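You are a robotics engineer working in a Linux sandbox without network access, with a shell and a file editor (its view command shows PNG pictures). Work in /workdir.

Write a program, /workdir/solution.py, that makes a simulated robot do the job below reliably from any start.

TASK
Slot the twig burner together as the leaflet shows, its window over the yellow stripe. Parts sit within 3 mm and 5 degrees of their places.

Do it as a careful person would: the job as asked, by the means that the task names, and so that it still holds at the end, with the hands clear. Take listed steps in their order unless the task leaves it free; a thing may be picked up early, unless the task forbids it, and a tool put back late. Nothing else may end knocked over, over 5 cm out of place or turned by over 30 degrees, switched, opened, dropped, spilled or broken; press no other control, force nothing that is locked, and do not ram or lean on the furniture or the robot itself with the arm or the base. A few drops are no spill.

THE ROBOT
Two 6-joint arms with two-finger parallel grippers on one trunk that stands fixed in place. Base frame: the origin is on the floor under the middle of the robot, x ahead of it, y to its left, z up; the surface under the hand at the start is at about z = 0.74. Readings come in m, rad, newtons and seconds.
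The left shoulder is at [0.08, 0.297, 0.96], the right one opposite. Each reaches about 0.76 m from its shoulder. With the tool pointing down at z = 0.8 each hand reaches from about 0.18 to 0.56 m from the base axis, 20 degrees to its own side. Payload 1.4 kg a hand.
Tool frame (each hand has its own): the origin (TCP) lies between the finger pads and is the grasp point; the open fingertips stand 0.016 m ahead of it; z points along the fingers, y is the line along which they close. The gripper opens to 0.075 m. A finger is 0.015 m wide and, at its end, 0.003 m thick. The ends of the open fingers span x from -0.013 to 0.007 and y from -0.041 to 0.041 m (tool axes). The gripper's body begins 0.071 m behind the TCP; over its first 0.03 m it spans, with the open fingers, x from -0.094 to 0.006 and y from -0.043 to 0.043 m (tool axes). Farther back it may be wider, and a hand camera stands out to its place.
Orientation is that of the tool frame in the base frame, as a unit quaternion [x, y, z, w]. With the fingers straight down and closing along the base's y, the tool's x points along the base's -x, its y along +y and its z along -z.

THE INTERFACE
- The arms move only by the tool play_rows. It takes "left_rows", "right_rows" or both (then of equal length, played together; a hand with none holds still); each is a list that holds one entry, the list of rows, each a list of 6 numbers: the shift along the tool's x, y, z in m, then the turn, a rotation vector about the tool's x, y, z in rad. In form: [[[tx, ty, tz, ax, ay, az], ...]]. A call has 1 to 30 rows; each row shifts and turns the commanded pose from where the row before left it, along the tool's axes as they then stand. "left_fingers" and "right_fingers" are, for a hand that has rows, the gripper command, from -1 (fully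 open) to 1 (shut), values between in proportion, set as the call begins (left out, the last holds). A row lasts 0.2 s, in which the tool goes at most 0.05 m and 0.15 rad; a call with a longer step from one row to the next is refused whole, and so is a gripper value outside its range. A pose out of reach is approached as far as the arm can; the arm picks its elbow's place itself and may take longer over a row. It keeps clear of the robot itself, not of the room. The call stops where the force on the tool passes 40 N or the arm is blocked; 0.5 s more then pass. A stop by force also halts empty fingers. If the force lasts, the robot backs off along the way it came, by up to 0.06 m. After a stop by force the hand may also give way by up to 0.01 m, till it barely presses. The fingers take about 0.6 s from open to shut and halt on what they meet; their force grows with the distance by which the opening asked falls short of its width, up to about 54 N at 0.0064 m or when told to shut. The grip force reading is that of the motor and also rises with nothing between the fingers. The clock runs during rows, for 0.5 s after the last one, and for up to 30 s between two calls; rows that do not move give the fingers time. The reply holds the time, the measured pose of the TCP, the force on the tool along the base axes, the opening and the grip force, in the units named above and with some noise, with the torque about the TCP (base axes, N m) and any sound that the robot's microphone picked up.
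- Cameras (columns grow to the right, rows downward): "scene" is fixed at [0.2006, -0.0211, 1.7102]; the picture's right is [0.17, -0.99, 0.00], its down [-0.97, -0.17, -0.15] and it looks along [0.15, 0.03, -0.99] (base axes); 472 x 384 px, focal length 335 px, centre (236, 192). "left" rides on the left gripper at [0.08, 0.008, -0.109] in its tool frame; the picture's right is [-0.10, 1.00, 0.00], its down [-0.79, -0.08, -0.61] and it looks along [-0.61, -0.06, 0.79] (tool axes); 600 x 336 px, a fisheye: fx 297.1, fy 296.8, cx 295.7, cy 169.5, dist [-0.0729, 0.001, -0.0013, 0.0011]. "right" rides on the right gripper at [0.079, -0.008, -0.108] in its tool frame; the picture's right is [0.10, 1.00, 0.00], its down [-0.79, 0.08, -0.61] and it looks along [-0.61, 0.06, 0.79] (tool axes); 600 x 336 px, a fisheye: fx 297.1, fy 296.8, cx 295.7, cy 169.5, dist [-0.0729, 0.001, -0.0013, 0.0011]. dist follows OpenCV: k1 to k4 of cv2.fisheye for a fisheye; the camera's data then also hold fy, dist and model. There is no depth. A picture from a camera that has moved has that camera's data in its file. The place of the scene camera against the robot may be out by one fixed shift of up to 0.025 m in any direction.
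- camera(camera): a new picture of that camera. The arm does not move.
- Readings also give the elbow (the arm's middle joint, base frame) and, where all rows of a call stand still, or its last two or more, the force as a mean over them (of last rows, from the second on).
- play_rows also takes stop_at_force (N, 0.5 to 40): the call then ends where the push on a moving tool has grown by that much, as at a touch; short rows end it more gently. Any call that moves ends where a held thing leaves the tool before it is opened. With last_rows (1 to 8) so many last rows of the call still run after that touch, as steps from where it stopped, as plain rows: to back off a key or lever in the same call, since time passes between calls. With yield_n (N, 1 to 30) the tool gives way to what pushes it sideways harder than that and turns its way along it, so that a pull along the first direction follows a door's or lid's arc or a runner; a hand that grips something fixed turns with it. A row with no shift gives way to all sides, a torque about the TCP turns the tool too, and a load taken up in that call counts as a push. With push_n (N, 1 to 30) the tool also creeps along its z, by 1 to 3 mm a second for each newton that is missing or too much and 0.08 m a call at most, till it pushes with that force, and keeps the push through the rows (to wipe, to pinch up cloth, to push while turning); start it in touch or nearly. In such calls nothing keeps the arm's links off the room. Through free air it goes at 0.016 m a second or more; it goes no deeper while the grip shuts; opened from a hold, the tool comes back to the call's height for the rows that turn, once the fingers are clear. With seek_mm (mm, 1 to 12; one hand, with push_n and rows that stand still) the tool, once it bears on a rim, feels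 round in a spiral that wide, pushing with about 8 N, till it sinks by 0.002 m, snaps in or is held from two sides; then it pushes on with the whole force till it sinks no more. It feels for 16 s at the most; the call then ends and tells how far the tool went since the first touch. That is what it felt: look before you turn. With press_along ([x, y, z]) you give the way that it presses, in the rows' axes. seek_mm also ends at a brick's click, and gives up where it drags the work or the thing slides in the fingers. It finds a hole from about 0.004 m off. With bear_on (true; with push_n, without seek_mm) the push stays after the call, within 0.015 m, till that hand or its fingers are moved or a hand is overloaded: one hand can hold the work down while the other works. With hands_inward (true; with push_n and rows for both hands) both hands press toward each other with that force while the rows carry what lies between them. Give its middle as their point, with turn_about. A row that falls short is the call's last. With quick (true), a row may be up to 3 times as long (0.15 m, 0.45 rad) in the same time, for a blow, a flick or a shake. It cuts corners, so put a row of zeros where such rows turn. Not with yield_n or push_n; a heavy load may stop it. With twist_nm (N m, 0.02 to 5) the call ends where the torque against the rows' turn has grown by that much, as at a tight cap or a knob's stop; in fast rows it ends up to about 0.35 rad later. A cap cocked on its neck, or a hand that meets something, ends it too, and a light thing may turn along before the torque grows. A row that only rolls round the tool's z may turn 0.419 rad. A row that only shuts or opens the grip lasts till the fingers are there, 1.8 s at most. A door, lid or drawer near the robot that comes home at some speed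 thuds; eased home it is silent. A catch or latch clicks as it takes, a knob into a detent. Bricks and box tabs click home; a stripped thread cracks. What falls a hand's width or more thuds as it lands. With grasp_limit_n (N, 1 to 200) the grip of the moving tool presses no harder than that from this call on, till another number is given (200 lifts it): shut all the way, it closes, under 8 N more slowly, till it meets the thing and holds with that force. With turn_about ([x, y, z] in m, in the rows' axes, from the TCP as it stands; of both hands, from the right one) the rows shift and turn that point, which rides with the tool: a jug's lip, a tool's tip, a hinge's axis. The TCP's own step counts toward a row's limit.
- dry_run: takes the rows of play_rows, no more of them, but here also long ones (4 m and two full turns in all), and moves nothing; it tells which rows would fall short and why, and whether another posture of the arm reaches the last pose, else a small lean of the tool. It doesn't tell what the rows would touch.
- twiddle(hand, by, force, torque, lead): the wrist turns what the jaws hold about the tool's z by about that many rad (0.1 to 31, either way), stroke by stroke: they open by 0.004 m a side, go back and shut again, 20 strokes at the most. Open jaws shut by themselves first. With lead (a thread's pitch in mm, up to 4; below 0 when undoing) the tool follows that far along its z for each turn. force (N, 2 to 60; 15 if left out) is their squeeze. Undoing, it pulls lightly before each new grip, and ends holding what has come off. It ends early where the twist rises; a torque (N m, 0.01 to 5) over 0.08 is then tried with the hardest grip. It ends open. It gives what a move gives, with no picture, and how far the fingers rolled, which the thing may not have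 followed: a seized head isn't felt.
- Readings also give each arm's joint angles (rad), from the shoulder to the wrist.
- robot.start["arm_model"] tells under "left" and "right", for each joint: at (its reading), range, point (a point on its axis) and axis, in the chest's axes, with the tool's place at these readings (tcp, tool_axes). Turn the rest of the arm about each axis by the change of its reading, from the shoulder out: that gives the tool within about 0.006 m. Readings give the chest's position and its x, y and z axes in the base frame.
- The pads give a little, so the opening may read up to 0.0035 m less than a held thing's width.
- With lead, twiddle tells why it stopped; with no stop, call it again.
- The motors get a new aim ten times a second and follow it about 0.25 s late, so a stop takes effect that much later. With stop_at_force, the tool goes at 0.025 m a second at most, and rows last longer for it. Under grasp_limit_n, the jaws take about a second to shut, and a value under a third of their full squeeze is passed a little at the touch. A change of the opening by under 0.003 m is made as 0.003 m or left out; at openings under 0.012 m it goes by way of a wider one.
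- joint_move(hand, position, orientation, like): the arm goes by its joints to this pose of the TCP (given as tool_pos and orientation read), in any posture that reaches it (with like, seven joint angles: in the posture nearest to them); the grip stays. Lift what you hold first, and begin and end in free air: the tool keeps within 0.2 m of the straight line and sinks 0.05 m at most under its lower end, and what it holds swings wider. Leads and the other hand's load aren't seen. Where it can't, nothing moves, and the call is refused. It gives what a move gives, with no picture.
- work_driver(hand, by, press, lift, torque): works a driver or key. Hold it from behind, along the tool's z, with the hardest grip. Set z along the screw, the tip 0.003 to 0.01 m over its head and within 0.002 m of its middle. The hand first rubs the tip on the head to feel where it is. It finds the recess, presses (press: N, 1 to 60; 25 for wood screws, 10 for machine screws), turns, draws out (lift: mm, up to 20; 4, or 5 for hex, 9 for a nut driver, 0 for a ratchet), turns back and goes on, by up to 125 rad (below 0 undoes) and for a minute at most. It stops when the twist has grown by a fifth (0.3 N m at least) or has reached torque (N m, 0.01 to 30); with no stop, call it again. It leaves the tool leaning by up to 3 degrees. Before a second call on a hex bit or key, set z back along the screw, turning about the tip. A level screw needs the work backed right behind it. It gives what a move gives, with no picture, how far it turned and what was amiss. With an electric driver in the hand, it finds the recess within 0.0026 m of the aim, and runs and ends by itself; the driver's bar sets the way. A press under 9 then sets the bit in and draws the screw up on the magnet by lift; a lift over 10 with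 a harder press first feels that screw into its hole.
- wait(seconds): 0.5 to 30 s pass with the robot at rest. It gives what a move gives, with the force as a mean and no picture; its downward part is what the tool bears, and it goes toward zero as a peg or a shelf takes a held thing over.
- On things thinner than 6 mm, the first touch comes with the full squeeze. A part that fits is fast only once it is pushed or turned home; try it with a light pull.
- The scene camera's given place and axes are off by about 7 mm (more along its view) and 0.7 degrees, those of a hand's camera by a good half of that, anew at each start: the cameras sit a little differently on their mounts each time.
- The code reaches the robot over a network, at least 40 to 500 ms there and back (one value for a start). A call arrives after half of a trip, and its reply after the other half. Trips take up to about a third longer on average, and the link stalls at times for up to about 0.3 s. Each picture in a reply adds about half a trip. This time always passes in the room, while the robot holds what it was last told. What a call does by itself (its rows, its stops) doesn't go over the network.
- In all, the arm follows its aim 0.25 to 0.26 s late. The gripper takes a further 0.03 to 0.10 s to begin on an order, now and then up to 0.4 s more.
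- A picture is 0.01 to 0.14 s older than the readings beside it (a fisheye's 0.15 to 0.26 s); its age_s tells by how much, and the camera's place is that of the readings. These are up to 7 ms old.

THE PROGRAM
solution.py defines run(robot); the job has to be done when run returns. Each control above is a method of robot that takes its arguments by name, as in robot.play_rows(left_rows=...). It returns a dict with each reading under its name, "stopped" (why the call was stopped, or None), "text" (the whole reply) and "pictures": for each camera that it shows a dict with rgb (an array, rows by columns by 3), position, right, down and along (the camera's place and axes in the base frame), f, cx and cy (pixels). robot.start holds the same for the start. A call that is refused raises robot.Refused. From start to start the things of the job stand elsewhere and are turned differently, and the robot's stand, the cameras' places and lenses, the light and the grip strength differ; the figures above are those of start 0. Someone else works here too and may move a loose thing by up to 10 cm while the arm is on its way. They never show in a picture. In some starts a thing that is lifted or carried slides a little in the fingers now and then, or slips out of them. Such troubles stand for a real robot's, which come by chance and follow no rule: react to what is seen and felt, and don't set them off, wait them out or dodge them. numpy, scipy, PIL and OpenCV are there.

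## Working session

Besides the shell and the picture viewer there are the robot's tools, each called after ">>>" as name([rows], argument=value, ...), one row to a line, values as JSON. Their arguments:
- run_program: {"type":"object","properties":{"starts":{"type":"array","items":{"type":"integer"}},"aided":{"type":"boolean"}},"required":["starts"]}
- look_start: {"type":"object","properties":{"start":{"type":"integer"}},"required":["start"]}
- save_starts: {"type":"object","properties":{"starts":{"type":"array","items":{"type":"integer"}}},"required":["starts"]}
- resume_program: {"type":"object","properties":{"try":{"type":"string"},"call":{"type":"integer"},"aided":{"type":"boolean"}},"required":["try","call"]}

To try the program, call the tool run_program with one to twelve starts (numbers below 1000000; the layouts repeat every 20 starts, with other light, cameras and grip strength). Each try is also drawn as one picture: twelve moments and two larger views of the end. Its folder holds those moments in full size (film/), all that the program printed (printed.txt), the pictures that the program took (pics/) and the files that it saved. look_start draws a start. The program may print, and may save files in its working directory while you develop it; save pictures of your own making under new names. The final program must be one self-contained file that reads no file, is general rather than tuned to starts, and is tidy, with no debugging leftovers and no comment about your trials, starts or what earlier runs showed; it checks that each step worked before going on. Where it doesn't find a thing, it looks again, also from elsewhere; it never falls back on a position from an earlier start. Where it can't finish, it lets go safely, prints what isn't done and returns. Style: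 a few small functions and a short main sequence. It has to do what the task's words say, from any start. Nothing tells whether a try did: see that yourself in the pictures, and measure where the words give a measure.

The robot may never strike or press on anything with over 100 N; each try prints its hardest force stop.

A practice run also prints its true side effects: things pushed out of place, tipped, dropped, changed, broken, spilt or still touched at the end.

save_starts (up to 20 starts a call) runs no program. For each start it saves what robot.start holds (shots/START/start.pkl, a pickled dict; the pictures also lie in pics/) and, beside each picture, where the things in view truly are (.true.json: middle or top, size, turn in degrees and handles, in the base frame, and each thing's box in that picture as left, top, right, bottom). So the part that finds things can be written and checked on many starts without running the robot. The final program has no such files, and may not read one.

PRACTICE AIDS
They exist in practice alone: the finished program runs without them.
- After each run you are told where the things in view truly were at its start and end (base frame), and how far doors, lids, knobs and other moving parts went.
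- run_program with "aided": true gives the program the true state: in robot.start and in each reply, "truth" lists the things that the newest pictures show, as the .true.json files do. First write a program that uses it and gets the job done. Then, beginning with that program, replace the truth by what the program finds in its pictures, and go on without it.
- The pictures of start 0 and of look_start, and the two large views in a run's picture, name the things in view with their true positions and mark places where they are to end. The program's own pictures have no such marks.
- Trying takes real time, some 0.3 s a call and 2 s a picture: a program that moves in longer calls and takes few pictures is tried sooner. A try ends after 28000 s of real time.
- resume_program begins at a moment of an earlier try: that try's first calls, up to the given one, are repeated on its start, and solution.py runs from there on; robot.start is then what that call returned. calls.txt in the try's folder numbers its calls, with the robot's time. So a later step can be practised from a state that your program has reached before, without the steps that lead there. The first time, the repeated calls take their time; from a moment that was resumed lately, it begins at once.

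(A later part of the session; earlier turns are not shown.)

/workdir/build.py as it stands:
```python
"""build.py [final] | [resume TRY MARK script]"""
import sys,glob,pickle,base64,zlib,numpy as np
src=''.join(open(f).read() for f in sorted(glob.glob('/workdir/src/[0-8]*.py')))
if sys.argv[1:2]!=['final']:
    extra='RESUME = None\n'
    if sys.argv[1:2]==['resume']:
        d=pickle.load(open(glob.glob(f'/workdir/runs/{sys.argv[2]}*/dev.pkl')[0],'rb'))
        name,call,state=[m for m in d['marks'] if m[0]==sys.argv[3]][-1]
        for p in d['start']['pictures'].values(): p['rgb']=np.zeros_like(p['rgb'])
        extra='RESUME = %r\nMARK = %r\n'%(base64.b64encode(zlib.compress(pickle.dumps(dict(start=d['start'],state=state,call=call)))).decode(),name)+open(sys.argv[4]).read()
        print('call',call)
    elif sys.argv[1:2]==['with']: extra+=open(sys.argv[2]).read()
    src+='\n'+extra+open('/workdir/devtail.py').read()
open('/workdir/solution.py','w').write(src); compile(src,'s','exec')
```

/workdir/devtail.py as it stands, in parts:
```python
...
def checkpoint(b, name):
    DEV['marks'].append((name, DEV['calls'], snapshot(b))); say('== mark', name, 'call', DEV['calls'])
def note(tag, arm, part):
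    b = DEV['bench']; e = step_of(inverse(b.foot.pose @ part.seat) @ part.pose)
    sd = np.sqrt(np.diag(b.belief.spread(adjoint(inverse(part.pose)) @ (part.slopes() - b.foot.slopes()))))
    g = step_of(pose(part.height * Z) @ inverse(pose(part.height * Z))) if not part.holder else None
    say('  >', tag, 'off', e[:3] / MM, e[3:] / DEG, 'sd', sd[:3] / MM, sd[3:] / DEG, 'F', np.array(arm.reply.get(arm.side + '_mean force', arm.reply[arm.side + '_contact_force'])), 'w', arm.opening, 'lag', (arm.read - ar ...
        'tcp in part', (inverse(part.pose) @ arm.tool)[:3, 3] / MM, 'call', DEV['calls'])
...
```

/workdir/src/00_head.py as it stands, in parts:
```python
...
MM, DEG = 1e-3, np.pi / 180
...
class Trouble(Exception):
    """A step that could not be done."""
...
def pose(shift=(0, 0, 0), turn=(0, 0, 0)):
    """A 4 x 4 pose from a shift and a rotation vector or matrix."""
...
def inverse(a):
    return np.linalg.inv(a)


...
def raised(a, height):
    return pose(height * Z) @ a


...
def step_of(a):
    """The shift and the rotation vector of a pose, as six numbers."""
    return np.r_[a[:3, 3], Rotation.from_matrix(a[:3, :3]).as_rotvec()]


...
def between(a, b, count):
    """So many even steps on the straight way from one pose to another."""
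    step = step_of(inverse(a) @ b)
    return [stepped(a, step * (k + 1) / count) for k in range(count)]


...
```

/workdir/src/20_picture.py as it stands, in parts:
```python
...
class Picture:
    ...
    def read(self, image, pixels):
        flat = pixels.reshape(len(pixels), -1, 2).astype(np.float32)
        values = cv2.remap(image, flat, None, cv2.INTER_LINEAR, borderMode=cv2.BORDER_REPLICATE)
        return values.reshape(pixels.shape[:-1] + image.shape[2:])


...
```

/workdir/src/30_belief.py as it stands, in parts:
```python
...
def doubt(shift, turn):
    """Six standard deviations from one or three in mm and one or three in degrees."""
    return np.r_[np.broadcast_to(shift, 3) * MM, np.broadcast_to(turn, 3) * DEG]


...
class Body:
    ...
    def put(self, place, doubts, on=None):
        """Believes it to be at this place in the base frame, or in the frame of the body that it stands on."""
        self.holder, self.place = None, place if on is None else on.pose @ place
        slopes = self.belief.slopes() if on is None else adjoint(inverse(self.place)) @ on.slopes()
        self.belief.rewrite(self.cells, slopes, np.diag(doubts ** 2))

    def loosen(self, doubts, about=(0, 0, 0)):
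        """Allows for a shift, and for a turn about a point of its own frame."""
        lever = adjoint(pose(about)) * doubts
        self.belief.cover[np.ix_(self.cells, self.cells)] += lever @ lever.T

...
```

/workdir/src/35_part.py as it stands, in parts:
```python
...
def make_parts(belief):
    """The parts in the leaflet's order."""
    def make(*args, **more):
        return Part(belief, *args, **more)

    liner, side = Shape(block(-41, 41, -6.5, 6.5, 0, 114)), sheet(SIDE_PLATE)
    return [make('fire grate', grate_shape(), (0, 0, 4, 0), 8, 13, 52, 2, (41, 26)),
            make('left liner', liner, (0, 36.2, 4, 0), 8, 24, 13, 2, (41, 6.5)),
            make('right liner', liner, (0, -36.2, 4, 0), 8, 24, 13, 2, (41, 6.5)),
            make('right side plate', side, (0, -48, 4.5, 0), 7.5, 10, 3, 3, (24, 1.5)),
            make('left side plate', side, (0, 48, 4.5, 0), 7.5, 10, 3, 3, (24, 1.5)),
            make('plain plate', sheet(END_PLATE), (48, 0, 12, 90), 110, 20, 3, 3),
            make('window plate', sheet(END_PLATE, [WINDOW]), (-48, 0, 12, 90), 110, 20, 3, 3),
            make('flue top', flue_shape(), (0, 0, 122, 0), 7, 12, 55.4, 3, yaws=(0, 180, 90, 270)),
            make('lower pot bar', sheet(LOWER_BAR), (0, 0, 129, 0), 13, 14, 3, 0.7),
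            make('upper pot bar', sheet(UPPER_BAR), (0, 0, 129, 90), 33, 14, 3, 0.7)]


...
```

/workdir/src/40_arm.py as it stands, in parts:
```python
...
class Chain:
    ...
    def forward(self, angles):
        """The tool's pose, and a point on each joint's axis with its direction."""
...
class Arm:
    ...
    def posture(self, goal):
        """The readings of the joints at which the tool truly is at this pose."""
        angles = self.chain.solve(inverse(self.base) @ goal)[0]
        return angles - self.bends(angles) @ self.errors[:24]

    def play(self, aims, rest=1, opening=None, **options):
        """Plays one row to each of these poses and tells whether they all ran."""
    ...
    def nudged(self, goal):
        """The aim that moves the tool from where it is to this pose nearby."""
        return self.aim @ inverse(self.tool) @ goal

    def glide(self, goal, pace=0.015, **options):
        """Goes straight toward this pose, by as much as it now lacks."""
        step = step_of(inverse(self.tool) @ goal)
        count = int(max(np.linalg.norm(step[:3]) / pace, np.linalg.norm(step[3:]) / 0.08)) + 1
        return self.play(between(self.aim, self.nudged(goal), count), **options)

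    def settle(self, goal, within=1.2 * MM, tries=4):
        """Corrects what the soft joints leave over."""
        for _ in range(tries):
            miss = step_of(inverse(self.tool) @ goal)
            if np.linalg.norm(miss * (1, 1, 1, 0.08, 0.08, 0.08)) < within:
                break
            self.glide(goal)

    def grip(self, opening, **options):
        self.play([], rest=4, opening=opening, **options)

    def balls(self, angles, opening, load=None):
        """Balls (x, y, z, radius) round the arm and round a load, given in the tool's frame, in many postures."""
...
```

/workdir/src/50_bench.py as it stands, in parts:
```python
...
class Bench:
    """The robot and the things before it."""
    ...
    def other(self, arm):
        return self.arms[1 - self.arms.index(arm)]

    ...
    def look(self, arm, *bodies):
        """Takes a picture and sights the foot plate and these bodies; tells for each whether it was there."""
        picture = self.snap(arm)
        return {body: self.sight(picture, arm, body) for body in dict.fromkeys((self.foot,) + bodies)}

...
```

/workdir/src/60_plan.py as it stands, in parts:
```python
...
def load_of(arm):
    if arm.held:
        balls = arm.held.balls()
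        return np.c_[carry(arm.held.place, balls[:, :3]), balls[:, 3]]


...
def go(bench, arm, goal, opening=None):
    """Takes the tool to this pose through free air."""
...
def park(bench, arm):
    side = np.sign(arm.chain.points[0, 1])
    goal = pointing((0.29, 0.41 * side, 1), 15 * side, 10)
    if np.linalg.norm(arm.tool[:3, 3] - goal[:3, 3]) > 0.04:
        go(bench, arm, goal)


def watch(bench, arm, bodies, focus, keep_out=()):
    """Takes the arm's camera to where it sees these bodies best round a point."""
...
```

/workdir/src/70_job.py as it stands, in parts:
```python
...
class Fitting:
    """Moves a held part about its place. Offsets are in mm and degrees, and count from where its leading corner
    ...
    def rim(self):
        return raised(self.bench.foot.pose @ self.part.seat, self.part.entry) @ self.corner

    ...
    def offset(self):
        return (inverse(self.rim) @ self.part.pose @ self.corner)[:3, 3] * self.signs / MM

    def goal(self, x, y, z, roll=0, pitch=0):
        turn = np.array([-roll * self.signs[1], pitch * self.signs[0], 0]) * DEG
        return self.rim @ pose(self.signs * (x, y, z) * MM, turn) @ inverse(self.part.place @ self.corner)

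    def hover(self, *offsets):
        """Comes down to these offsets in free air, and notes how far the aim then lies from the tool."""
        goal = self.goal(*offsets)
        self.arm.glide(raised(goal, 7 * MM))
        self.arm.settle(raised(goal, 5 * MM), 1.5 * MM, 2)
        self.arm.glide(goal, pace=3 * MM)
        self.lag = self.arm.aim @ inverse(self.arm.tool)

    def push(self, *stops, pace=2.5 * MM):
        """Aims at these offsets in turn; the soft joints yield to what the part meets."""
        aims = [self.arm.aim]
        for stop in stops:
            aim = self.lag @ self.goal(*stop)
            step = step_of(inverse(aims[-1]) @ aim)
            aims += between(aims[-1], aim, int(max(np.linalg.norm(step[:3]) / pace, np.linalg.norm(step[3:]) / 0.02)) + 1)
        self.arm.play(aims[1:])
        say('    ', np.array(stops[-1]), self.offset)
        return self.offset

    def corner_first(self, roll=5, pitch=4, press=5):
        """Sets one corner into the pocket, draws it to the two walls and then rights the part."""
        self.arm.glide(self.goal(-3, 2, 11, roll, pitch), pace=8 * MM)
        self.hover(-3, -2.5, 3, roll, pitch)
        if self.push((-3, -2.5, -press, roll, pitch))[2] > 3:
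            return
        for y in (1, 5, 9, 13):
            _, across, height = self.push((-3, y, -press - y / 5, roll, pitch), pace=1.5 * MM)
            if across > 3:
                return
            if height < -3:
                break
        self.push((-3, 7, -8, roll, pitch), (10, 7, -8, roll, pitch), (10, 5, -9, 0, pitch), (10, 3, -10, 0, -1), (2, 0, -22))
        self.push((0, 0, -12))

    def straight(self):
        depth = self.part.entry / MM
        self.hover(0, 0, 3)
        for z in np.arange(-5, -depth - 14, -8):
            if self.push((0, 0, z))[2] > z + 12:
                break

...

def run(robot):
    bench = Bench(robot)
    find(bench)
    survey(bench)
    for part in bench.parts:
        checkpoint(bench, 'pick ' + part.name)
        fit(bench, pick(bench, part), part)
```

```bash
cd /workdir && python3 - <<'E'
s=open('src/15_parts.py').read()
i=s.index('SIDE_PLATE'); j=s.index('END_PLATE')
s=s[:i]+'''SIDE_PLATE = [(23, 0), (25, 3.5), (25, 7), (62, 7), (62, 117), (52, 117), (49.9, 111.5), (49.9, 62), (46.1, 62),
              (46.1, 111.5), (44, 117), (18, 117), (18, 120.4), (16.5, 124)]
'''+s[j:]
open('src/15_parts.py','w').write(s)
s=open('src/35_part.py').read()
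s=s.replace("4.5, 0), 7.5, 10, 3, 3, (24, 1.5))","5, 0), 7, 10, 3, 3.2, (23, 1.5))")
open('src/35_part.py','w').write(s)
E
cat > exp5.py <<'E'
def RESUME_RUN(robot):
    b = Bench(robot); arm = next(a for a in b.arms if a.held); part = arm.held; other = b.other(arm); f = Fitting(b, part)
    global say
    loud, say = say, lambda *a: None
    for roll, pitch in ((0, 3), (4, 3), (8, 3)):
        arm.glide(f.goal(-1.5, 1, 11, roll, pitch), pace=8 * MM); f.hover(-1.5, 0, 4, roll, pitch)
        part.loosen(doubt(0.7, 1), part.height * Z); b.look(arm, part); b.look(other, part)
        for n in range(20):
            y = b.rng.uniform(-2, 1.2)
            arm.glide(f.goal(-1.5, y, 3.5, roll, pitch), pace=4 * MM); a = f.offset
            arm.glide(f.goal(-1.5, y, 2, roll, pitch), pace=4 * MM); c = f.offset
            arm.glide(f.goal(-1.5, y, .5, roll, pitch), pace=4 * MM); d = f.offset
            f.lag = arm.aim @ inverse(arm.tool); o = f.offset
            e = f.push((o[0], o[1], -6, roll, pitch))
            g = f.push((o[0], o[1] + 8, -7, roll, pitch))
            loud(f'r{roll}', round(y, 1), a[1:], c[1:], d[1:], e, g, 'IN' if e[2] < -2 else 'in' if g[2] < -2 else '')
            f.push((o[0], o[1], 10, roll, pitch), pace=6 * MM)
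E
python3 build.py resume 017 'fit left side plate' exp5.py
```

```text
call 210
```

>>> resume_program(try="017_start4", call=210)

```text
start 4: the program ran to its end; ended at 924 s after 379 calls; force stops 0; side effects: camp side1 is still touched; picture: runs/018_start4/film.png
truly, at the start (base frame, m): side plate middle [0.446, 0.246, 0.808], turned 0.0 degrees; side plate middle [0.446, 0.21, 0.808], turned 0.0 degrees; plain plate middle [0.446, 0.174, 0.801], turned 0.0 degrees; window plate middle [0.446, 0.138, 0.801], turned 0.0 degrees; fire grate middle [0.416, -0.316, 0.752], turned -107.0 degrees; firebrick liner middle [0.424, -0.113, 0.803], turned -70.0 degrees; firebrick liner middle [0.442, -0.162, 0.803], turned -70.0 degrees; flue top middle [0.267, -0.144, 0.75], turned 152.0 degrees; lower pot bar middle [0.298, 0.229, 0.762], turned 2.0 degrees; upper pot bar middle [0.299, 0.189, 0.762], turned 2.0 degrees; liner comb middle [0.433, -0.137, 0.752], turned -70.0 degrees; burner foot plate middle [0.375, 0.025, 0.746], turned -90.0 degrees; leaflet middle [0.646, -0.034, 0.873], turned -96.0 degrees; bar comb middle [0.299, 0.209, 0.749], turned -88.0 degrees; plate comb middle [0.446, 0.192, 0.756], turned -90.0 degrees; blanket middle [0.419, -0.477, 0.763], its own corners [[0.283, -0.474, 0.741], [0.389, -0.522, 0.741], [0.487, -0.43, 0.745], [0.446, -0.562, 0.741]], 21% lying open
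truly, at the end (base frame, m): side plate middle [0.375, -0.03, 0.807], turned 0.0 degrees; side plate middle [0.374, 0.084, 0.822], turned 0.0 degrees; plain plate middle [0.446, 0.174, 0.801], turned 0.0 degrees; window plate middle [0.446, 0.138, 0.801], turned 0.0 degrees; fire grate middle [0.376, 0.025, 0.756], turned -90.0 degrees; firebrick liner middle [0.375, 0.061, 0.801], turned -90.0 degrees; firebrick liner middle [0.375, -0.011, 0.801], turned -90.0 degrees; flue top middle [0.267, -0.144, 0.75], turned 152.0 degrees; lower pot bar middle [0.298, 0.229, 0.762], turned 2.0 degrees; upper pot bar middle [0.299, 0.189, 0.762], turned 2.0 degrees; burner foot plate middle [0.375, 0.025, 0.746], turned -90.0 degrees; plate comb middle [0.446, 0.192, 0.756], turned -90.0 degrees; bar comb middle [0.299, 0.209, 0.749], turned -88.0 degrees; liner comb middle [0.433, -0.137, 0.752], turned -70.0 degrees; leaflet middle [0.646, -0.034, 0.873], turned -96.0 degrees
calls 589 pics 6 cpu 4
```

```bash
cd /workdir && ./lg 018 170
```

```text
r0 1.1 [-0.9 7.7] [1.1 2.1] [1. 1.2] [-1.6 0.9 0.9] [-1.8 1.9 0.6] 
r0 0.9 [1.3 3.5] [1. 2.4] [-0. 1.8] [-3.1 -0. 0.9] [-3.9 0.6 0.8] 
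r0 -0.8 [-1.9 4.7] [-0.6 3. ] [-1.2 1.4] [-1.5 -0.9 0.5] [-2. -0.1 0.6] 
r0 -0.5 [0.6 2.7] [-0.4 2.4] [-1.3 2.2] [-3.6 -2. -2. ] [-4.5 -0.5 -2.6] in
r0 -0.5 [-1.1 5.6] [-0.6 1.9] [-0.5 1.2] [-1. -0.7 0.8] [-1.7 0.1 0.8] 
r0 0.7 [0.7 4.1] [-1.3 1.4] [0. 1.3] [-1.7 -0.2 0.7] [-2.3 0.6 0.7] 
r0 -1.8 [-3.1 5.1] [-0.7 1.1] [-0.8 1.2] [-1.8 -0.9 0.9] [-1.8 -0.4 0.8] 
r0 1.1 [0.1 4.2] [0.5 3.2] [1.6 1.3] [-1.4 1. 0.9] [-1.8 1.9 0.6] 
r0 -1.9 [-1.3 2.5] [-2.4 2.7] [-2.6 1.4] [-2.9 -2.6 0.6] [-3.8 -1.7 1. ] 
r0 0.8 [-1.2 4. ] [0.8 2.1] [0.9 1.4] [-1.3 0.7 0.7] [-2. 1. 0.5] 
r0 -1.8 [-0.2 3.2] [-1.5 3.2] [-3.5 2. ] [-3.9 -3.7 1. ] [-4.4 -2.3 0.8] 
r0 0.3 [0.7 1.6] [-0.2 1.6] [0.5 1.3] [-1.6 0.3 1. ] [-2. 1.3 1. ] 
r0 -0.1 [0.6 4.6] [-0.5 2.5] [-0.9 1.3] [-3. -0.9 0.8] [-3.5 0.1 0.6] 
r0 -1.6 [-0.8 4.3] [-2.3 2.1] [-2.6 1.6] [-1.7 -2.4 0.9] [-2.3 -1.6 1.1] 
r0 0.6 [1.2 4.9] [-0.1 2.6] [0. 1.4] [-1.8 0.1 0.9] [-2.1 0.8 0.4] 
r0 -1.1 [0. 3.7] [-1.8 3.8] [-1. 0.1] [-1.8 -1.3 -2.1] [-2.3 0.1 -2.3] IN
r0 -1.0 [-2.5 6.3] [-2.3 2.3] [-1.6 1.5] [-1.1 -1.9 1. ] [-1.7 -0.9 0.6] 
r0 -0.2 [-0.8 4.8] [-0.6 2.2] [-0.4 1.3] [-1.7 -0.3 0.9] [-2.3 0.3 0.8] 
r0 -1.7 [0.1 3.5] [-1.3 1.7] [-2.1 0.9] [-1.6 -2.4 0.7] [-2.1 -1.4 0.7] 
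r4 -0.2 [-2.3 5.7] [-0.1 1.3] [0.4 1.3] [-0.9 -0.1 1. ] [-1.2 1.1 0.5] 
r4 -0.3 [0. 4.2] [-1.3 2.2] [-0.5 1.4] [-3.1 -1. 1. ] [-3.7 0.2 0.9] 
r4 0.9 [0.9 3.7] [0.3 2.5] [0.5 1.4] [-2.5 -0.1 1. ] [-3.4 1. 0.8] 
r4 1.2 [1. 3.7] [0.9 2.7] [0.1 1.2] [-1.7 0. 0.8] [-2. 1.1 0.9] 
r4 -1.1 [-1.3 5.8] [-1.3 1.5] [-1.3 1.3] [-1.7 -1.6 1. ] [-2.6 0.2 0.8] 
r4 -1.5 [-2.1 3.7] [-2.3 3.6] [-1.8 0.4] [-3. -2.1 -1.8] [-3.4 -0.9 -2.2] in
r4 0.8 [-1.5 6.6] [1.5 1.2] [1.7 1.5] [-0.4 1.7 0.8] [-1.3 2.8 1. ] 
r4 0.5 [-0.6 5.2] [0.9 2.3] [0.8 1.4] [-1.1 0.8 1.1] [-1.9 1.7 0.7] 
r4 -0.9 [-0.1 3.6] [-0.8 3.1] [-1.6 1.2] [-3.7 -1.6 0.9] [-3.7 -0.6 0.6] 
r4 0.4 [-1.3 6.1] [0.4 1.9] [0.7 1.4] [-1.4 0.6 0.9] [-1.9 1.8 0.9] 
r4 1.2 [1.6 4.2] [-0.1 2.7] [0.6 1.3] [-3. 0.2 0.8] [-3.5 1.5 0.7] 
r4 -0.4 [-1.5 4.1] [0.2 1.2] [0.1 1. ] [-1.1 0.1 0.6] [-1.9 0.7 0.7] 
r4 -1.9 [-1.7 3.9] [-3. 4.] [-2. 0.5] [-2.6 -2.4 -1.8] [-3.3 -0.8 -2. ] in
r4 0.8 [-2.1 5.5] [0.9 1.8] [1. 1.1] [-1.1 0.7 0.8] [-1.7 1.9 0.6] 
r4 0.5 [-0.9 5.7] [1. 1.4] [1. 1.3] [-0.8 0.9 0.8] [-1.6 2. 0.8] 
r4 -0.9 [-0.6 3.5] [-0.7 3.5] [-2.3 1.2] [-3.4 -2.6 0.7] [-3.9 -1.7 0.5] 
r4 -0.2 [-0.8 6.1] [-0.3 1.2] [-0.7 1.2] [-0. -0.8 0.8] [-0.7 0.3 0.9] 
r4 -0.4 [-0.1 3.5] [-0.4 2.5] [-2. 2.] [-3.7 -2. -1.6] [-4.3 -0.6 -1.9] 
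r4 1.2 [0.6 5.1] [1.3 1.4] [0.9 1.2] [-0.6 0.9 0.8] [-1.2 1.7 0.8] 
r8 -0.5 [-0.8 5.3] [-0.5 2.1] [-0.4 1.3] [-1.1 -0.5 1. ] [-1.8 0.7 0.8] 
r8 0.9 [0.8 3.8] [1.1 1.4] [0.8 1. ] [-1. 0.4 0.8] [-1.9 1.8 1.1] 
r8 -1.1 [-0.7 3.6] [-1.4 2.6] [-1.6 1.4] [-2.1 -1.6 1.1] [-2.8 -0.5 0.9] 
r8 1.2 [0.7 4.8] [0.4 3.6] [0.2 1.3] [-1.8 -0.3 0.8] [-2.6 1. 0.9] 
r8 -1.7 [-2.2 3.8] [-3.1 2.4] [-3.1 1.1] [-1.7 -3. 0.9] [-2. -2.2 0.5] 
r8 -1.4 [-1.4 5.7] [-2.8 2.4] [-2.3 1.4] [-2. -1.8 -2.1] [-2.9 -0.7 -2. ] IN
r8 -1.5 [-1.8 4.1] [-1.5 2.5] [-1.7 1.9] [-3.2 -2.5 0.7] [-3.8 -1.7 0.6] 
r8 -1.0 [-2. 6.5] [-1.4 2.2] [-1.9 0.2] [-1.4 -2.9 -1.9] [-2.1 -1. -2.1] in
r8 -2.0 [-2. 5.3] [-1.9 3. ] [-2.9 1.2] [-3.1 -3.4 0.7] [-3.6 -2.1 0.3] 
r8 0.5 [-2.2 4.7] [1.9 1.6] [1.2 1.4] [-1.6 1.2 1.1] [-2.4 1.9 0.7] 
r8 -1.2 [0.2 4.3] [-2.8 2.6] [-2.1 0.9] [-2. -2.2 -1.8] [-2.3 -1.2 -2. ] in
r8 0.6 [-0.5 5.5] [0.1 2. ] [0.6 1.2] [-1.3 0.5 0.9] [-1.8 1.7 0.8] 
r8 -0.6 [-0.7 4.6] [-1.9 3.6] [-1.9 -0.2] [-1.6 -2.3 -1.4] [-2.9 -1. -2.1] in
r8 -1.6 [-1.4 6.2] [-3.1 3.5] [-2. 0.5] [-2. -2.2 -1.7] [-2.6 -1.2 -2.3] in
r8 -0.9 [-0.6 5.9] [-2.2 4.1] [-1.7 1.3] [-2.2 -2.1 1. ] [-3.3 -1. -1.1] 
r8 0.4 [-0.3 5.7] [0.5 2.7] [-0.1 1.2] [-1.1 -0. 0.7] [-2. 1.3 0.7] 
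r8 1.0 [1.3 2.1] [0.1 1.4] [0.3 1.4] [-1.9 0.2 0.8] [-2.6 1.4 0.6] 
r8 -0.1 [-0.8 5.6] [-0.9 2.6] [-0.8 1.1] [-2.1 -0.8 0.8] [-2.8 0.1 0.9] 
r8 0.9 [0.8 5.1] [0.6 3.5] [0.4 1.2] [-1.8 0. 0.6] [-2.5 1.7 0.8] 
```

```bash
cd /workdir && cat > exp5.py <<'E'
def RESUME_RUN(robot):
    b = Bench(robot); arm = next(a for a in b.arms if a.held); part = arm.held; other = b.other(arm); f = Fitting(b, part)
    global say
    loud, say = say, lambda *a: None
    pitch = 3
    for kind, roll, amp, period in (('wrist', 4, 5, 6), ('wrist', 4, 8, 8), ('flat', 4, 5, 6), ('wrist', 0, 6, 6), ('wrist', 4, 5, 4), ('wrist', 4, 7, 12)):
        wins = 0
        for n in range(8):
            y = b.rng.uniform(-3.4, -.4)
            arm.glide(f.goal(-2.5, y + 2, 11, roll, pitch), pace=8 * MM); f.hover(-2.5, y, 4, roll, pitch)
            if n == 0: part.loosen(doubt(0.7, 1), part.height * Z); b.look(arm, part); b.look(other, part)
            a = f.offset; start = arm.nudged(f.goal(-2.5, y, a[2], roll, pitch)); tr = []
            wrist = pose(arm.chain.forward(arm.angles)[1][4], f.rim[:3, :3]); lever = wrist[2, 3] - f.rim[2, 3]
            k = 0
            for call in range(4):
                aims = []
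                for _ in range(12):
                    k += 1; s = amp * MM * np.sin(2 * np.pi * k / period)
                    aims.append(raised(wrist @ (pose(turn=s / lever * X) if kind == 'wrist' else pose(s * Y)) @ inverse(wrist) @ start, -k * .28 * MM))
                arm.play(aims); tr.append(f.offset)
                if f.offset[2] < -1.5: break
            wins += f.offset[2] < -1.5
            loud(kind, roll, amp, period, round(y, 1), a, *tr, 'IN' if f.offset[2] < -1.5 else '')
            arm.glide(raised(arm.tool, .016), pace=8 * MM)
        print(kind, roll, amp, period, wins)
E
python3 build.py resume 017 'fit left side plate' exp5.py
```

```text
call 210
```

>>> resume_program(try="017_start4", call=210)

```text
start 4: the program ran to its end; ended at 1309 s after 459 calls; force stops 0; side effects: camp side1 is still touched; picture: runs/019_start4/film.png
truly, at the start (base frame, m): side plate middle [0.446, 0.246, 0.808], turned 0.0 degrees; side plate middle [0.446, 0.21, 0.808], turned 0.0 degrees; plain plate middle [0.446, 0.174, 0.801], turned 0.0 degrees; window plate middle [0.446, 0.138, 0.801], turned 0.0 degrees; fire grate middle [0.416, -0.316, 0.752], turned -107.0 degrees; firebrick liner middle [0.424, -0.113, 0.803], turned -70.0 degrees; firebrick liner middle [0.442, -0.162, 0.803], turned -70.0 degrees; flue top middle [0.267, -0.144, 0.75], turned 152.0 degrees; lower pot bar middle [0.298, 0.229, 0.762], turned 2.0 degrees; upper pot bar middle [0.299, 0.189, 0.762], turned 2.0 degrees; liner comb middle [0.433, -0.137, 0.752], turned -70.0 degrees; burner foot plate middle [0.375, 0.025, 0.746], turned -90.0 degrees; leaflet middle [0.646, -0.034, 0.873], turned -96.0 degrees; bar comb middle [0.299, 0.209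, 0.749], turned -88.0 degrees; plate comb middle [0.446, 0.192, 0.756], turned -90.0 degrees; blanket middle [0.419, -0.477, 0.763], its own corners [[0.283, -0.474, 0.741], [0.389, -0.522, 0.741], [0.487, -0.43, 0.745], [0.446, -0.562, 0.741]], 21% lying open
truly, at the end (base frame, m): side plate middle [0.375, -0.03, 0.807], turned 0.0 degrees; side plate middle [0.374, 0.078, 0.819], turned 0.0 degrees; plain plate middle [0.446, 0.174, 0.801], turned 0.0 degrees; window plate middle [0.446, 0.138, 0.801], turned 0.0 degrees; fire grate middle [0.376, 0.025, 0.756], turned -90.0 degrees; firebrick liner middle [0.375, 0.06, 0.801], turned -90.0 degrees; firebrick liner middle [0.375, -0.011, 0.801], turned -90.0 degrees; flue top middle [0.267, -0.144, 0.75], turned 152.0 degrees; lower pot bar middle [0.298, 0.229, 0.762], turned 2.0 degrees; upper pot bar middle [0.299, 0.189, 0.762], turned 2.0 degrees; burner foot plate middle [0.375, 0.025, 0.746], turned -90.0 degrees; plate comb middle [0.446, 0.192, 0.756], turned -90.0 degrees; bar comb middle [0.299, 0.209, 0.749], turned -88.0 degrees; liner comb middle [0.433, -0.137, 0.752], turned -70.0 degrees; leaflet middle [0.646, -0.034, 0.873], turned -96.0 degrees
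wrist 4 5 6 3
wrist 4 8 8 4
flat 4 5 6 3
wrist 0 6 6 4
wrist 4 5 4 1
wrist 4 7 12 3
calls 669 pics 12 cpu 6
```

```bash
cd /workdir && ./lg 019 170
```

```text
wrist 4 5 6 -0.8 [-2.2 -0.9 4.1] [-2.5 -1.6 2.4] [-2.7 -0.3 1.2] [-2.6 -0.6 1. ] [-2.9 -0.5 0.8] 
wrist 4 5 6 -2.2 [-2.7 -3.2 6.2] [-3.1 -3.8 3.4] [-2.9 -1.4 -0.4] [-3.7 -1.8 -2. ] IN
wrist 4 5 6 -2.7 [-3.6 -3.7 5.3] [-0.2 -0.9 1.4] [-0.3 -0.4 0.9] [-0.4 -0.7 0.7] [-0.4 -1.1 0.4] 
wrist 4 5 6 -0.9 [-4.3 -2. 7.9] [-4.8 -3.4 3.4] [-3.8 -2. 1. ] [-3.3 -2.1 -1.8] IN
wrist 4 5 6 -1.3 [-3.1 -1.6 4.3] [-0.5 0.1 0.9] [-0.5 0.2 0.7] [-0.7 -0.1 0.5] [-0.7 -0.8 0.5] 
wrist 4 5 6 -0.4 [-4.7 -1.5 10.1] [-4.3 -1.6 5.3] [-3.7 -1.3 2. ] [-2.6 -1.8 -0.3] [-3.6 -1. -1.8] IN
wrist 4 5 6 -2.5 [-3.1 -3.5 6.9] [-0.5 -3.4 1.5] [-0.8 -3.2 1. ] [-0.9 -3. 0.4] [-0.7 -3.6 0.3] 
wrist 4 8 8 -0.7 [-2. -0.5 3.7] [-3.6 -1.4 -0.5] [-4.1 -0.8 -1.6] IN
wrist 4 8 8 -0.9 [-3.7 -2.3 3.6] [-1.6 -1.4 1. ] [-1.8 -1.8 0.7] [-1.8 -2. 0.7] [-1.7 -2.4 0.5] 
wrist 4 8 8 -2.1 [-3.5 -3.4 6.1] [-3. -2. 4.] [-1.5 -0.7 1.2] [-1.7 -0.6 0.9] [-1.4 -1.5 0.7] 
wrist 4 8 8 -2.4 [-3.3 -1.9 4.3] [-3.4 -3. 2.7] [-3.6 -4.8 1.3] [-3.4 -4.7 0.8] [-3.6 -5.2 0.8] 
wrist 4 8 8 -2.7 [-5. -4.4 6.6] [-2.7 -1.8 1.7] [-3. -1.9 0.9] [-4.8 -1.3 -1.4] [-5.1 -1.8 -1.8] IN
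wrist 4 8 8 -1.0 [-1.4 -1.1 3. ] [-2.9 -0.9 0.9] [-3.4 -2.2 0.7] [-3.5 -2.3 0.9] [-3.5 -2.9 0.7] 
wrist 4 8 8 -1.3 [-4.6 -1.7 5.5] [-2.2 -0.6 1.3] [-1.9 -1.5 -1.5] IN
flat 4 5 6 -1.2 [-4.7 -3.1 8.5] [-0.6 -2.5 3.5] [-1.9 -3. 1.3] [-1.9 -2.7 1.2] [-1.9 -3. 0.9] 
flat 4 5 6 -2.5 [-2.6 -3. 5.4] [-2.1 -4.6 2.3] [-2.4 -4.8 1.5] [-2.4 -4.9 1.2] [-2.4 -5. 1.1] 
flat 4 5 6 -2.4 [-1.8 -1.9 4.1] [-3.2 -3.1 1. ] [-3.1 -3.2 0.8] [-3.2 -3.4 0.9] [-3.3 -4.4 0.6] 
flat 4 5 6 -2.9 [-3.9 -4.1 6.9] [-1.5 -4.1 2.4] [-2.2 -4.8 1.2] [-2.2 -5.2 1. ] [-2.3 -5.9 0.8] 
flat 4 5 6 -1.3 [-4.4 -3.9 7. ] [-2.1 -2.6 1.1] [-1.7 -1.1 -2.4] IN
flat 4 5 6 -2.6 [-3.3 -4.5 7.8] [-2.8 -4.1 3.1] [-1. -1.6 -1.8] IN
flat 4 5 6 -0.8 [-4.6 -1.3 5.5] [-0.7 -0.7 -1.1] [-0.8 -1.2 -4.4] IN
wrist 0 6 6 -1.6 [-3.7 -1.8 5.9] [-1.3 -3. 1.5] [-2. -3.2 1.2] [-2.1 -3. 1.1] [-1.7 -3.8 0.8] 
wrist 0 6 6 -2.8 [-3.4 -3.2 6.1] [-1.6 -2.6 1.2] [-2.3 -1.5 -1.4] [-2.7 -1.2 -2. ] IN
wrist 0 6 6 -2.6 [-3.2 -3.8 7. ] [-3.3 -3.7 3.8] [-3.9 -4.6 1.3] [-3.1 -1.8 1.4] [-3.5 -1.6 1.1] 
wrist 0 6 6 -0.9 [-5.2 -2.6 8.3] [-1.7 -2.2 2.2] [-0.1 -1.3 -1.4] [-0.4 -1.2 -4. ] IN
wrist 0 6 6 -1.4 [-3.3 -1.9 4. ] [-3.8 -0.2 1.1] [-3.5 -0.5 0.9] [-4. -0.7 0.7] [-4.3 -0.6 0.4] 
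wrist 0 6 6 -3.3 [-3.1 -4.2 5.4] [-1.6 -4.9 1.3] [-1.2 -3.1 1. ] [-1.6 -3.1 0.7] [-1.4 -3.2 0.6] 
wrist 0 6 6 -2.3 [-3.8 -2.8 10.1] [-2.4 -2.4 3. ] [-1.6 -4. 1.3] [-1.3 -1. -2.4] IN
wrist 4 5 4 -2.4 [-2.6 -3.3 4.2] [-1.8 -4.4 1.8] [-2.4 -3.4 1.5] [-1.8 -3.5 1.1] [-2.1 -3.6 0.9] 
wrist 4 5 4 -3.1 [-0.7 -3. 4.8] [-3.5 -3.9 1.4] [-3.4 -4.1 1.2] [-3.4 -4. 1.3] [-4. -3.9 1.1] 
wrist 4 5 4 -0.7 [-3. -0.3 4.6] [-2.2 -0.4 1.3] [-2.5 -0.8 1.3] [-2.6 -0.7 1.2] [-2.6 -1.3 1. ] 
wrist 4 5 4 -2.5 [-2.7 -2.7 5.4] [-1.7 -3.4 1.4] [-2.1 -1.8 1.5] [-2.1 -2.3 1.3] [-2.1 -2.3 1.2] 
wrist 4 5 4 -0.8 [-3.5 -0.7 5.7] [-1.5 -1. -0.2] [-2.5 -1.5 -0.9] [-2.7 -1.4 -1.2] [-3.1 -1.5 -1.3] 
wrist 4 5 4 -3.2 [-3.8 -3.6 4.5] [-2.3 -3.9 1.6] [-2.3 -4.2 1.5] [-2.5 -4.8 1.3] [-2.5 -5. 1.1] 
wrist 4 5 4 -3.0 [-3.9 -4.9 6.9] [-0.6 -5. 1.6] [-0.8 -4.5 1.2] [-1.3 -4.4 1.2] [-1.5 -4.7 1. ] 
wrist 4 7 12 -1.0 [-4. -2.2 6.6] [-3. -1.6 2.5] [-3. -0.3 1.6] [-3.5 -0.1 1.3] [-3.5 -0.4 1.1] 
wrist 4 7 12 -3.0 [-2.4 -3.4 5. ] [-2.9 -5.1 1.8] [-2.6 -1.9 -1.3] [-3.1 -1.3 -1.4] [-3.2 -1.7 -2. ] IN
wrist 4 7 12 -3.4 [-2.7 -3.6 4.1] [-1.9 1.5 1.5] [-1.9 0.6 1.4] [-2. 0.5 1.1] [-2. -0.1 1. ] 
wrist 4 7 12 -3.0 [-2.6 -3.1 7. ] [-2.8 -4.9 1.9] [-2.1 -2.5 -1.2] [-2.4 -1.9 -1.7] IN
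wrist 4 7 12 -0.5 [-2.3 -0.6 5.2] [-2.4 1.1 1.7] [-2.2 1.1 1.4] [-2.5 1.2 1.1] [-2.6 0.8 1.2] 
wrist 4 7 12 -1.9 [-1.9 -2.1 4. ] [-3.3 -3.9 1.6] [-3.3 -3.5 1.4] [-3.6 -3.1 1. ] [-3.4 -3.8 0.8] 
wrist 4 7 12 -2.5 [-2. -2. 4.9] [-4.1 -1. 1.5] [-3.8 -1.4 1.2] [-4.1 -1.4 1.1] [-4.3 -2. 0.9] 
```

```bash
cd /workdir && cat > exp5.py <<'E'
def RESUME_RUN(robot):
    b = Bench(robot); arm = next(a for a in b.arms if a.held); part = arm.held; other = b.other(arm); f = Fitting(b, part)
    global say
    loud, say = say, lambda *a: None
    pitch = 3
    for roll, press in ((4, 1.5), (4, 3.5), (0, 2.5)):
        wins = 0
        for n in range(8):
            y = b.rng.uniform(-4.5, -2.5)
            arm.glide(f.goal(-2.5, y + 3, 11, roll, pitch), pace=8 * MM); f.hover(-2.5, y, 4, roll, pitch)
            if n == 0: part.loosen(doubt(0.7, 1), part.height * Z); b.look(arm, part); b.look(other, part)
            arm.glide(f.goal(-2.5, y, 1 - press, roll, pitch), pace=2 * MM)
            start = arm.aim; tr = [f.offset[1:]]
            wrist = pose(arm.chain.forward(arm.angles)[1][4], f.rim[:3, :3]); lever = (wrist[2, 3] - f.rim[2, 3]) * f.signs[1]
            def aim(s, z=0): return raised(wrist @ pose(turn=s * MM / lever * X) @ inverse(wrist) @ start, z * MM)
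            for s in range(6, 43, 6):
                arm.play([aim(s - 4), aim(s - 2), aim(s)]); tr.append(f.offset[1:])
                if f.offset[1] > 3 or f.offset[2] < -1.5: break
            arm.play([aim(v, -4 * (1 - v / s)) for v in np.linspace(s, 0, 8)] + [aim(0, -6)]); tr.append(f.offset[1:])
            wins += f.offset[2] < -1.5
            loud(f'{roll} {press}', *tr, 'IN' if f.offset[2] < -1.5 else '')
            arm.glide(raised(arm.tool, .016), pace=8 * MM)
        print(roll, press, wins)
E
python3 build.py resume 017 'fit left side plate' exp5.py
```

```text
call 210
```

>>> resume_program(try="017_start4", call=210)

```text
start 4: the program ran to its end; ended at 855 s after 317 calls; force stops 0; side effects: camp side1 is still touched; picture: runs/020_start4/film.png
truly, at the start (base frame, m): side plate middle [0.446, 0.246, 0.808], turned 0.0 degrees; side plate middle [0.446, 0.21, 0.808], turned 0.0 degrees; plain plate middle [0.446, 0.174, 0.801], turned 0.0 degrees; window plate middle [0.446, 0.138, 0.801], turned 0.0 degrees; fire grate middle [0.416, -0.316, 0.752], turned -107.0 degrees; firebrick liner middle [0.424, -0.113, 0.803], turned -70.0 degrees; firebrick liner middle [0.442, -0.162, 0.803], turned -70.0 degrees; flue top middle [0.267, -0.144, 0.75], turned 152.0 degrees; lower pot bar middle [0.298, 0.229, 0.762], turned 2.0 degrees; upper pot bar middle [0.299, 0.189, 0.762], turned 2.0 degrees; liner comb middle [0.433, -0.137, 0.752], turned -70.0 degrees; burner foot plate middle [0.375, 0.025, 0.746], turned -90.0 degrees; leaflet middle [0.646, -0.034, 0.873], turned -96.0 degrees; bar comb middle [0.299, 0.209, 0.749], turned -88.0 degrees; plate comb middle [0.446, 0.192, 0.756], turned -90.0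 degrees; blanket middle [0.419, -0.477, 0.763], its own corners [[0.283, -0.474, 0.741], [0.389, -0.522, 0.741], [0.487, -0.43, 0.745], [0.446, -0.562, 0.741]], 21% lying open
truly, at the end (base frame, m): side plate middle [0.375, -0.029, 0.807], turned 0.0 degrees; side plate middle [0.373, 0.077, 0.818], turned -1.0 degrees; plain plate middle [0.446, 0.174, 0.801], turned 0.0 degrees; window plate middle [0.446, 0.138, 0.801], turned 0.0 degrees; fire grate middle [0.376, 0.025, 0.756], turned -90.0 degrees; firebrick liner middle [0.375, 0.061, 0.801], turned -90.0 degrees; firebrick liner middle [0.375, -0.01, 0.801], turned -90.0 degrees; flue top middle [0.267, -0.144, 0.75], turned 152.0 degrees; lower pot bar middle [0.298, 0.229, 0.762], turned 2.0 degrees; upper pot bar middle [0.299, 0.189, 0.762], turned 2.0 degrees; burner foot plate middle [0.375, 0.025, 0.746], turned -90.0 degrees; plate comb middle [0.446, 0.192, 0.756], turned -90.0 degrees; bar comb middle [0.299, 0.209, 0.749], turned -88.0 degrees; liner comb middle [0.433, -0.137, 0.752], turned -70.0 degrees; leaflet middle [0.646, -0.034, 0.873], turned -96.0 degrees
4 1.5 6
4 3.5 8
0 2.5 0
calls 527 pics 6 cpu 4
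```

```bash
cd /workdir && ./lg 020 170
```

```text
4 1.5 [-2.8 0.9] [-2.4 0.9] [-0.7 0.9] [1.1 0.1] [2.1 0.1] [3.2 0.1] [-1.4 -2.1] IN
4 1.5 [-4.8 1.1] [-4.2 1. ] [-1.7 0.9] [0.1 0.8] [2.4 0.2] [2.8 0.3] [3.5 0.7] [-1.8 -2.2] IN
4 1.5 [-4.6 1.4] [-3.9 1.3] [0. 1.1] [0.9 0.9] [2.3 0.9] [3. 1.] [-1.4 -2.1] IN
4 1.5 [-3.9 1.1] [-2.9 1.1] [-0. 1.1] [0.9 1.1] [1.7 0.8] [6.7 1.3] [4.5 0.7] 
4 1.5 [-4.2 1. ] [-3.5 0.9] [-1.4 0.9] [1.3 0.4] [2. 0.3] [3.1 0.5] [-1.2 -2. ] IN
4 1.5 [-4.2 1.3] [-3.5 1.3] [-1.6 0.8] [1.1 1. ] [2.4 1. ] [3. 1.1] [3.9 1. ] [-1.5 -2.1] IN
4 1.5 [-5.2 1.3] [-4.4 1.3] [-1. 1.] [1.3 0.8] [2.2 1.1] [2.8 1.1] [21.6 1.4] [-4.3 0.6] 
4 3.5 [-3.3 1.5] [-3. 1.5] [-2.5 1.7] [1. 1.1] [1.8 0. ] [2.9 0.1] [3.2 0. ] [-1. -2.] IN
4 3.5 [-4.4 1.7] [-4. 1.8] [-2.8 1.7] [0.1 -0.3] [1.3 0.2] [2.6 0.2] [3.3 0.2] [-1.2 -2.4] IN
4 3.5 [-4.3 1.5] [-3.5 1.5] [-2.1 1.6] [-0.1 1.4] [2.3 -0.1] [2.9 -0.2] [3.8 -0.2] [-1.4 -2.3] IN
4 3.5 [-4.5 1.5] [-3.5 1.4] [-2.3 1.7] [-0.5 1.5] [1.7 1. ] [3. 0.2] [3.6 0.2] [-1.6 -2.1] IN
4 3.5 [-3.2 1.8] [-2.2 1.4] [-0.1 1.3] [1.2 -0.1] [2.1 -0.2] [2.9 -0.3] [3.5 -0.1] [-1.4 -2.1] IN
4 3.5 [-5.4 1.7] [-4.7 1.4] [-0.8 1.2] [1.1 0.5] [1.9 0.7] [2.5 0.8] [3.4 1.5] [-1.3 -1.8] IN
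4 3.5 [-4.8 1.3] [-3.8 1.7] [-2.3 1.4] [0.3 1. ] [1.5 0.6] [2.6 0.6] [3.3 1. ] [-1.5 -1.8] IN
0 2.5 [-4.7 1.4] [-4.4 1.2] [-1. 1.2] [2.2 1.3] [11.2 1.5] [6.9 0.7] 
0 2.5 [-4.1 1.3] [-3.3 1.4] [1.3 1.4] [7.4 1.2] [5.1 1. ] 
0 2.5 [-4.2 1.3] [-3.3 1.3] [-1.9 1.4] [2.7 1.3] [11.5 1.7] [7.6 0.6] 
0 2.5 [-4.5 1.2] [-4.1 1.4] [0.1 -0. ] [0.9 0.5] [1.8 1.3] [16.7 2. ] [12.2 0.7] 
0 2.5 [-4.6 1.3] [-3.9 1.2] [1.5 1.1] [4.4 1.3] [1.6 0.7] 
0 2.5 [-3.9 1.1] [-3.1 1. ] [2.1 1.1] [8.4 1.5] [5.9 0.9] 
0 2.5 [-2.4 1.3] [-0.8 1.2] [0.3 0.3] [1.4 1.2] [2.1 1.4] [19.2 2.7] [11.1 0.8] 
```

```bash
cd /workdir && python3 - <<'E'
s=open('src/70_job.py').read()
i=s.index('    def hover(self'); j=s.index('def run(robot)')
s=s[:i]+'''    def hover(self, *offsets):
        """Comes down to these offsets in free air, and notes how far the aim then lies from the tool."""
        goal = self.goal(*offsets)
        self.arm.glide(raised(goal, 7 * MM))
        self.arm.settle(raised(goal, 5 * MM), 1.5 * MM, 2)
        self.arm.glide(goal, pace=3 * MM)
        self.lag = self.arm.aim @ inverse(self.arm.tool)

    def aim(self, x, y, z, roll=0, pitch=0, bear_x=0, bear_y=0):
        """The aim for these offsets. To bear sideways, the wrist is told to swing the corner so much farther."""
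        rim, wrist = self.rim, self.arm.chain.forward(self.arm.angles)[1][4]
        swing = np.cross(rim[:3, :3] @ (self.signs * (bear_x, bear_y, 0) * MM), Z) / (wrist[2] - rim[2, 3])
        return pose(wrist, swing) @ pose(-wrist) @ self.lag @ self.goal(x, y, z, roll, pitch)

    def push(self, *stops, pace=2.5 * MM):
        """Aims at these offsets in turn; the soft joints yield to what the part meets."""
        aims = [self.arm.aim]
        for stop in stops:
            aim = self.aim(*stop)
            step = step_of(inverse(aims[-1]) @ aim)
            aims += between(aims[-1], aim, int(max(np.linalg.norm(step[:3]) / pace, np.linalg.norm(step[3:]) / 0.02)) + 1)
        self.arm.play(aims[1:])
        say('    ', np.array(stops[-1]), self.offset)
        return self.offset

    def corner_first(self, roll=5, pitch=4):
        """Sets one corner into the pocket, draws it to the two walls and then rights the part."""
        home = -self.part.entry / MM - 9
        self.arm.glide(self.goal(-3, 2, 11, roll, pitch), pace=8 * MM)
        self.hover(-3, -3, 3, roll, pitch)
        landed = self.push((-3, -3, -3.5, roll, pitch))[2]
        if landed > 3:
            return
        for bear in range(6, 31, 6):
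            _, across, height = self.push((-3, -3, -3.5 - bear / 15, roll, pitch, 0, bear), pace=1.2 * MM)
            if across > 5:
                return
            if height < min(landed - 0.9, 0.3) or height < -2.5:
                break
        if self.push((-3, 0, -6, roll, pitch, 0, 8), (-3, 0, -9, roll, pitch, 0, 2))[2] > -1:
            return
        self.push((0, 0, -8, roll, pitch, 14, 2), (0, 0, -9, 0, pitch, 14, 2), (0, 0, -12, 0, -0.5, 10), (0, 0, home))

    def straight(self):
        home = -self.part.entry / MM - 9
        self.hover(0, 0, 3)
        for z in np.linspace(3, home, int(-home / 9) + 2)[1:]:
            if self.push((0, 0, z))[2] > z + 12:
                break

    def stand_upright(self):
        """Brings the top of a seated plate over its slot, where it stays standing when let go."""
        for _ in range(5):
            top = (inverse(self.rim) @ self.part.pose @ self.corner @ pose(self.part.height * Z))[1, 3] * self.signs[1] + 0.7 * MM
            say('     top', top / MM)
            if abs(top) < 0.7 * MM:
                break
            self.arm.play([pose(-top * self.signs[1] * self.rim[:3, 1]) @ self.arm.aim])


def fit(bench, arm, part):
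    other, fitting = bench.other(arm), Fitting(bench, part)
    go(bench, arm, fitting.goal(0, 0, 25))
    bench.look(arm, part)
    tools = [fitting.goal(0, 0, z) for z in (-part.entry / MM, -part.entry / MM / 2, 50)] + [fitting.goal(0, 0, 0, 6, 5)]
    below = [arm.balls(arm.posture(tool), 0.03, load_of(arm)) for tool in tools]
    watch(bench, other, [part, bench.foot], fitting.rim[:3, 3], below)
    done = [body for body in bench.parts if body.done]
    bench.look(other, part, *done)
    checkpoint(bench, 'fit ' + part.name)
    for attempt in range(6):
        fitting.corner_first() if part.corner.any() else fitting.straight()
        part.loosen(doubt(0.7, 1), part.height * Z)
        if fitting.offset[2] > 3 - part.entry / MM:
            arm.glide(raised(arm.tool, (12 - fitting.offset[2]) * MM), pace=8 * MM)
        bench.look(arm, part)
        bench.look(other, part)
        note('tried', arm, part)
        if fitting.offset[2] < 2 - part.entry / MM:
            break
    else:
        raise Trouble(f'the {part.name} does not go in')
    checkpoint(bench, 'release ' + part.name)
    if 'side' in part.name:
        fitting.stand_upright()
    arm.grip(min(part.span + 0.012, 0.075))
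    arm.held = None
    part.put(part.seat, doubt(0.5, (3 if part.span < 0.01 else 0.5, 0.4, 0.4)), bench.foot)
    arm.glide(raised(arm.tool, 0.045))
    bench.look(other, part)
    bench.look(arm, part)
    note('left', arm, part)
    part.done = True
    park(bench, other)


'''+s[j:]
open('src/70_job.py','w').write(s)
E
python3 build.py
```

```text
(no output)
```

>>> run_program(starts=[4], aided=true)

```text
start 4: the program ran to its end; ended at 240 s after 142 calls; force stops 0; side effects: camp side0 is still touched; picture: runs/021_start4/film.png
truly, at the start (base frame, m): side plate middle [0.446, 0.246, 0.808], turned 0.0 degrees; side plate middle [0.446, 0.21, 0.808], turned 0.0 degrees; plain plate middle [0.446, 0.174, 0.801], turned 0.0 degrees; window plate middle [0.446, 0.138, 0.801], turned 0.0 degrees; fire grate middle [0.416, -0.316, 0.752], turned -107.0 degrees; firebrick liner middle [0.424, -0.113, 0.803], turned -70.0 degrees; firebrick liner middle [0.442, -0.162, 0.803], turned -70.0 degrees; flue top middle [0.267, -0.144, 0.75], turned 152.0 degrees; lower pot bar middle [0.298, 0.229, 0.762], turned 2.0 degrees; upper pot bar middle [0.299, 0.189, 0.762], turned 2.0 degrees; liner comb middle [0.433, -0.137, 0.752], turned -70.0 degrees; burner foot plate middle [0.375, 0.025, 0.746], turned -90.0 degrees; leaflet middle [0.646, -0.034, 0.873], turned -96.0 degrees; bar comb middle [0.299, 0.209, 0.749], turned -88.0 degrees; plate comb middle [0.446, 0.192, 0.756], turned -90.0 degrees; blanket middle [0.419, -0.477, 0.763], its own corners [[0.283, -0.474, 0.741], [0.389, -0.522, 0.741], [0.487, -0.43, 0.745], [0.446, -0.562, 0.741]], 21% lying open
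truly, at the end (base frame, m): side plate middle [0.438, 0.247, 0.833], turned 0.0 degrees; side plate middle [0.446, 0.21, 0.808], turned 0.0 degrees; plain plate middle [0.446, 0.174, 0.801], turned 0.0 degrees; window plate middle [0.446, 0.138, 0.801], turned 0.0 degrees; fire grate middle [0.375, 0.025, 0.756], turned -90.0 degrees; firebrick liner middle [0.375, 0.061, 0.801], turned -90.0 degrees; firebrick liner middle [0.375, -0.011, 0.801], turned -90.0 degrees; flue top middle [0.267, -0.144, 0.75], turned 152.0 degrees; lower pot bar middle [0.298, 0.229, 0.762], turned 2.0 degrees; upper pot bar middle [0.299, 0.189, 0.762], turned 2.0 degrees; plate comb middle [0.446, 0.192, 0.756], turned -90.0 degrees; bar comb middle [0.299, 0.209, 0.749], turned -88.0 degrees; blanket middle [0.419, -0.477, 0.763], its own corners [[0.283, -0.474, 0.741], [0.389, -0.522, 0.741], [0.487, -0.43, 0.745], [0.446, -0.562, 0.741]], 21% lying open; burner foot plate middle [0.375, 0.025, 0.746], turned -90.0 degrees; leaflet middle [0.646, -0.034, 0.873], turned -96.0 degrees; liner comb middle [0.433, -0.137, 0.752], turned -70.0 degrees
fire grate right (0, 15, np.float64(0.84), np.float64(0.05))
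left liner right (0, 15, np.float64(0.46), np.float64(0.043))
right liner right (0, 15, np.float64(0.66), np.float64(0.052))
right side plate left (0, 15, np.float64(0.51), np.float64(0.061))
<run_path>.Trouble: no free way for the left hand
calls 142 pics 39 cpu 10
```

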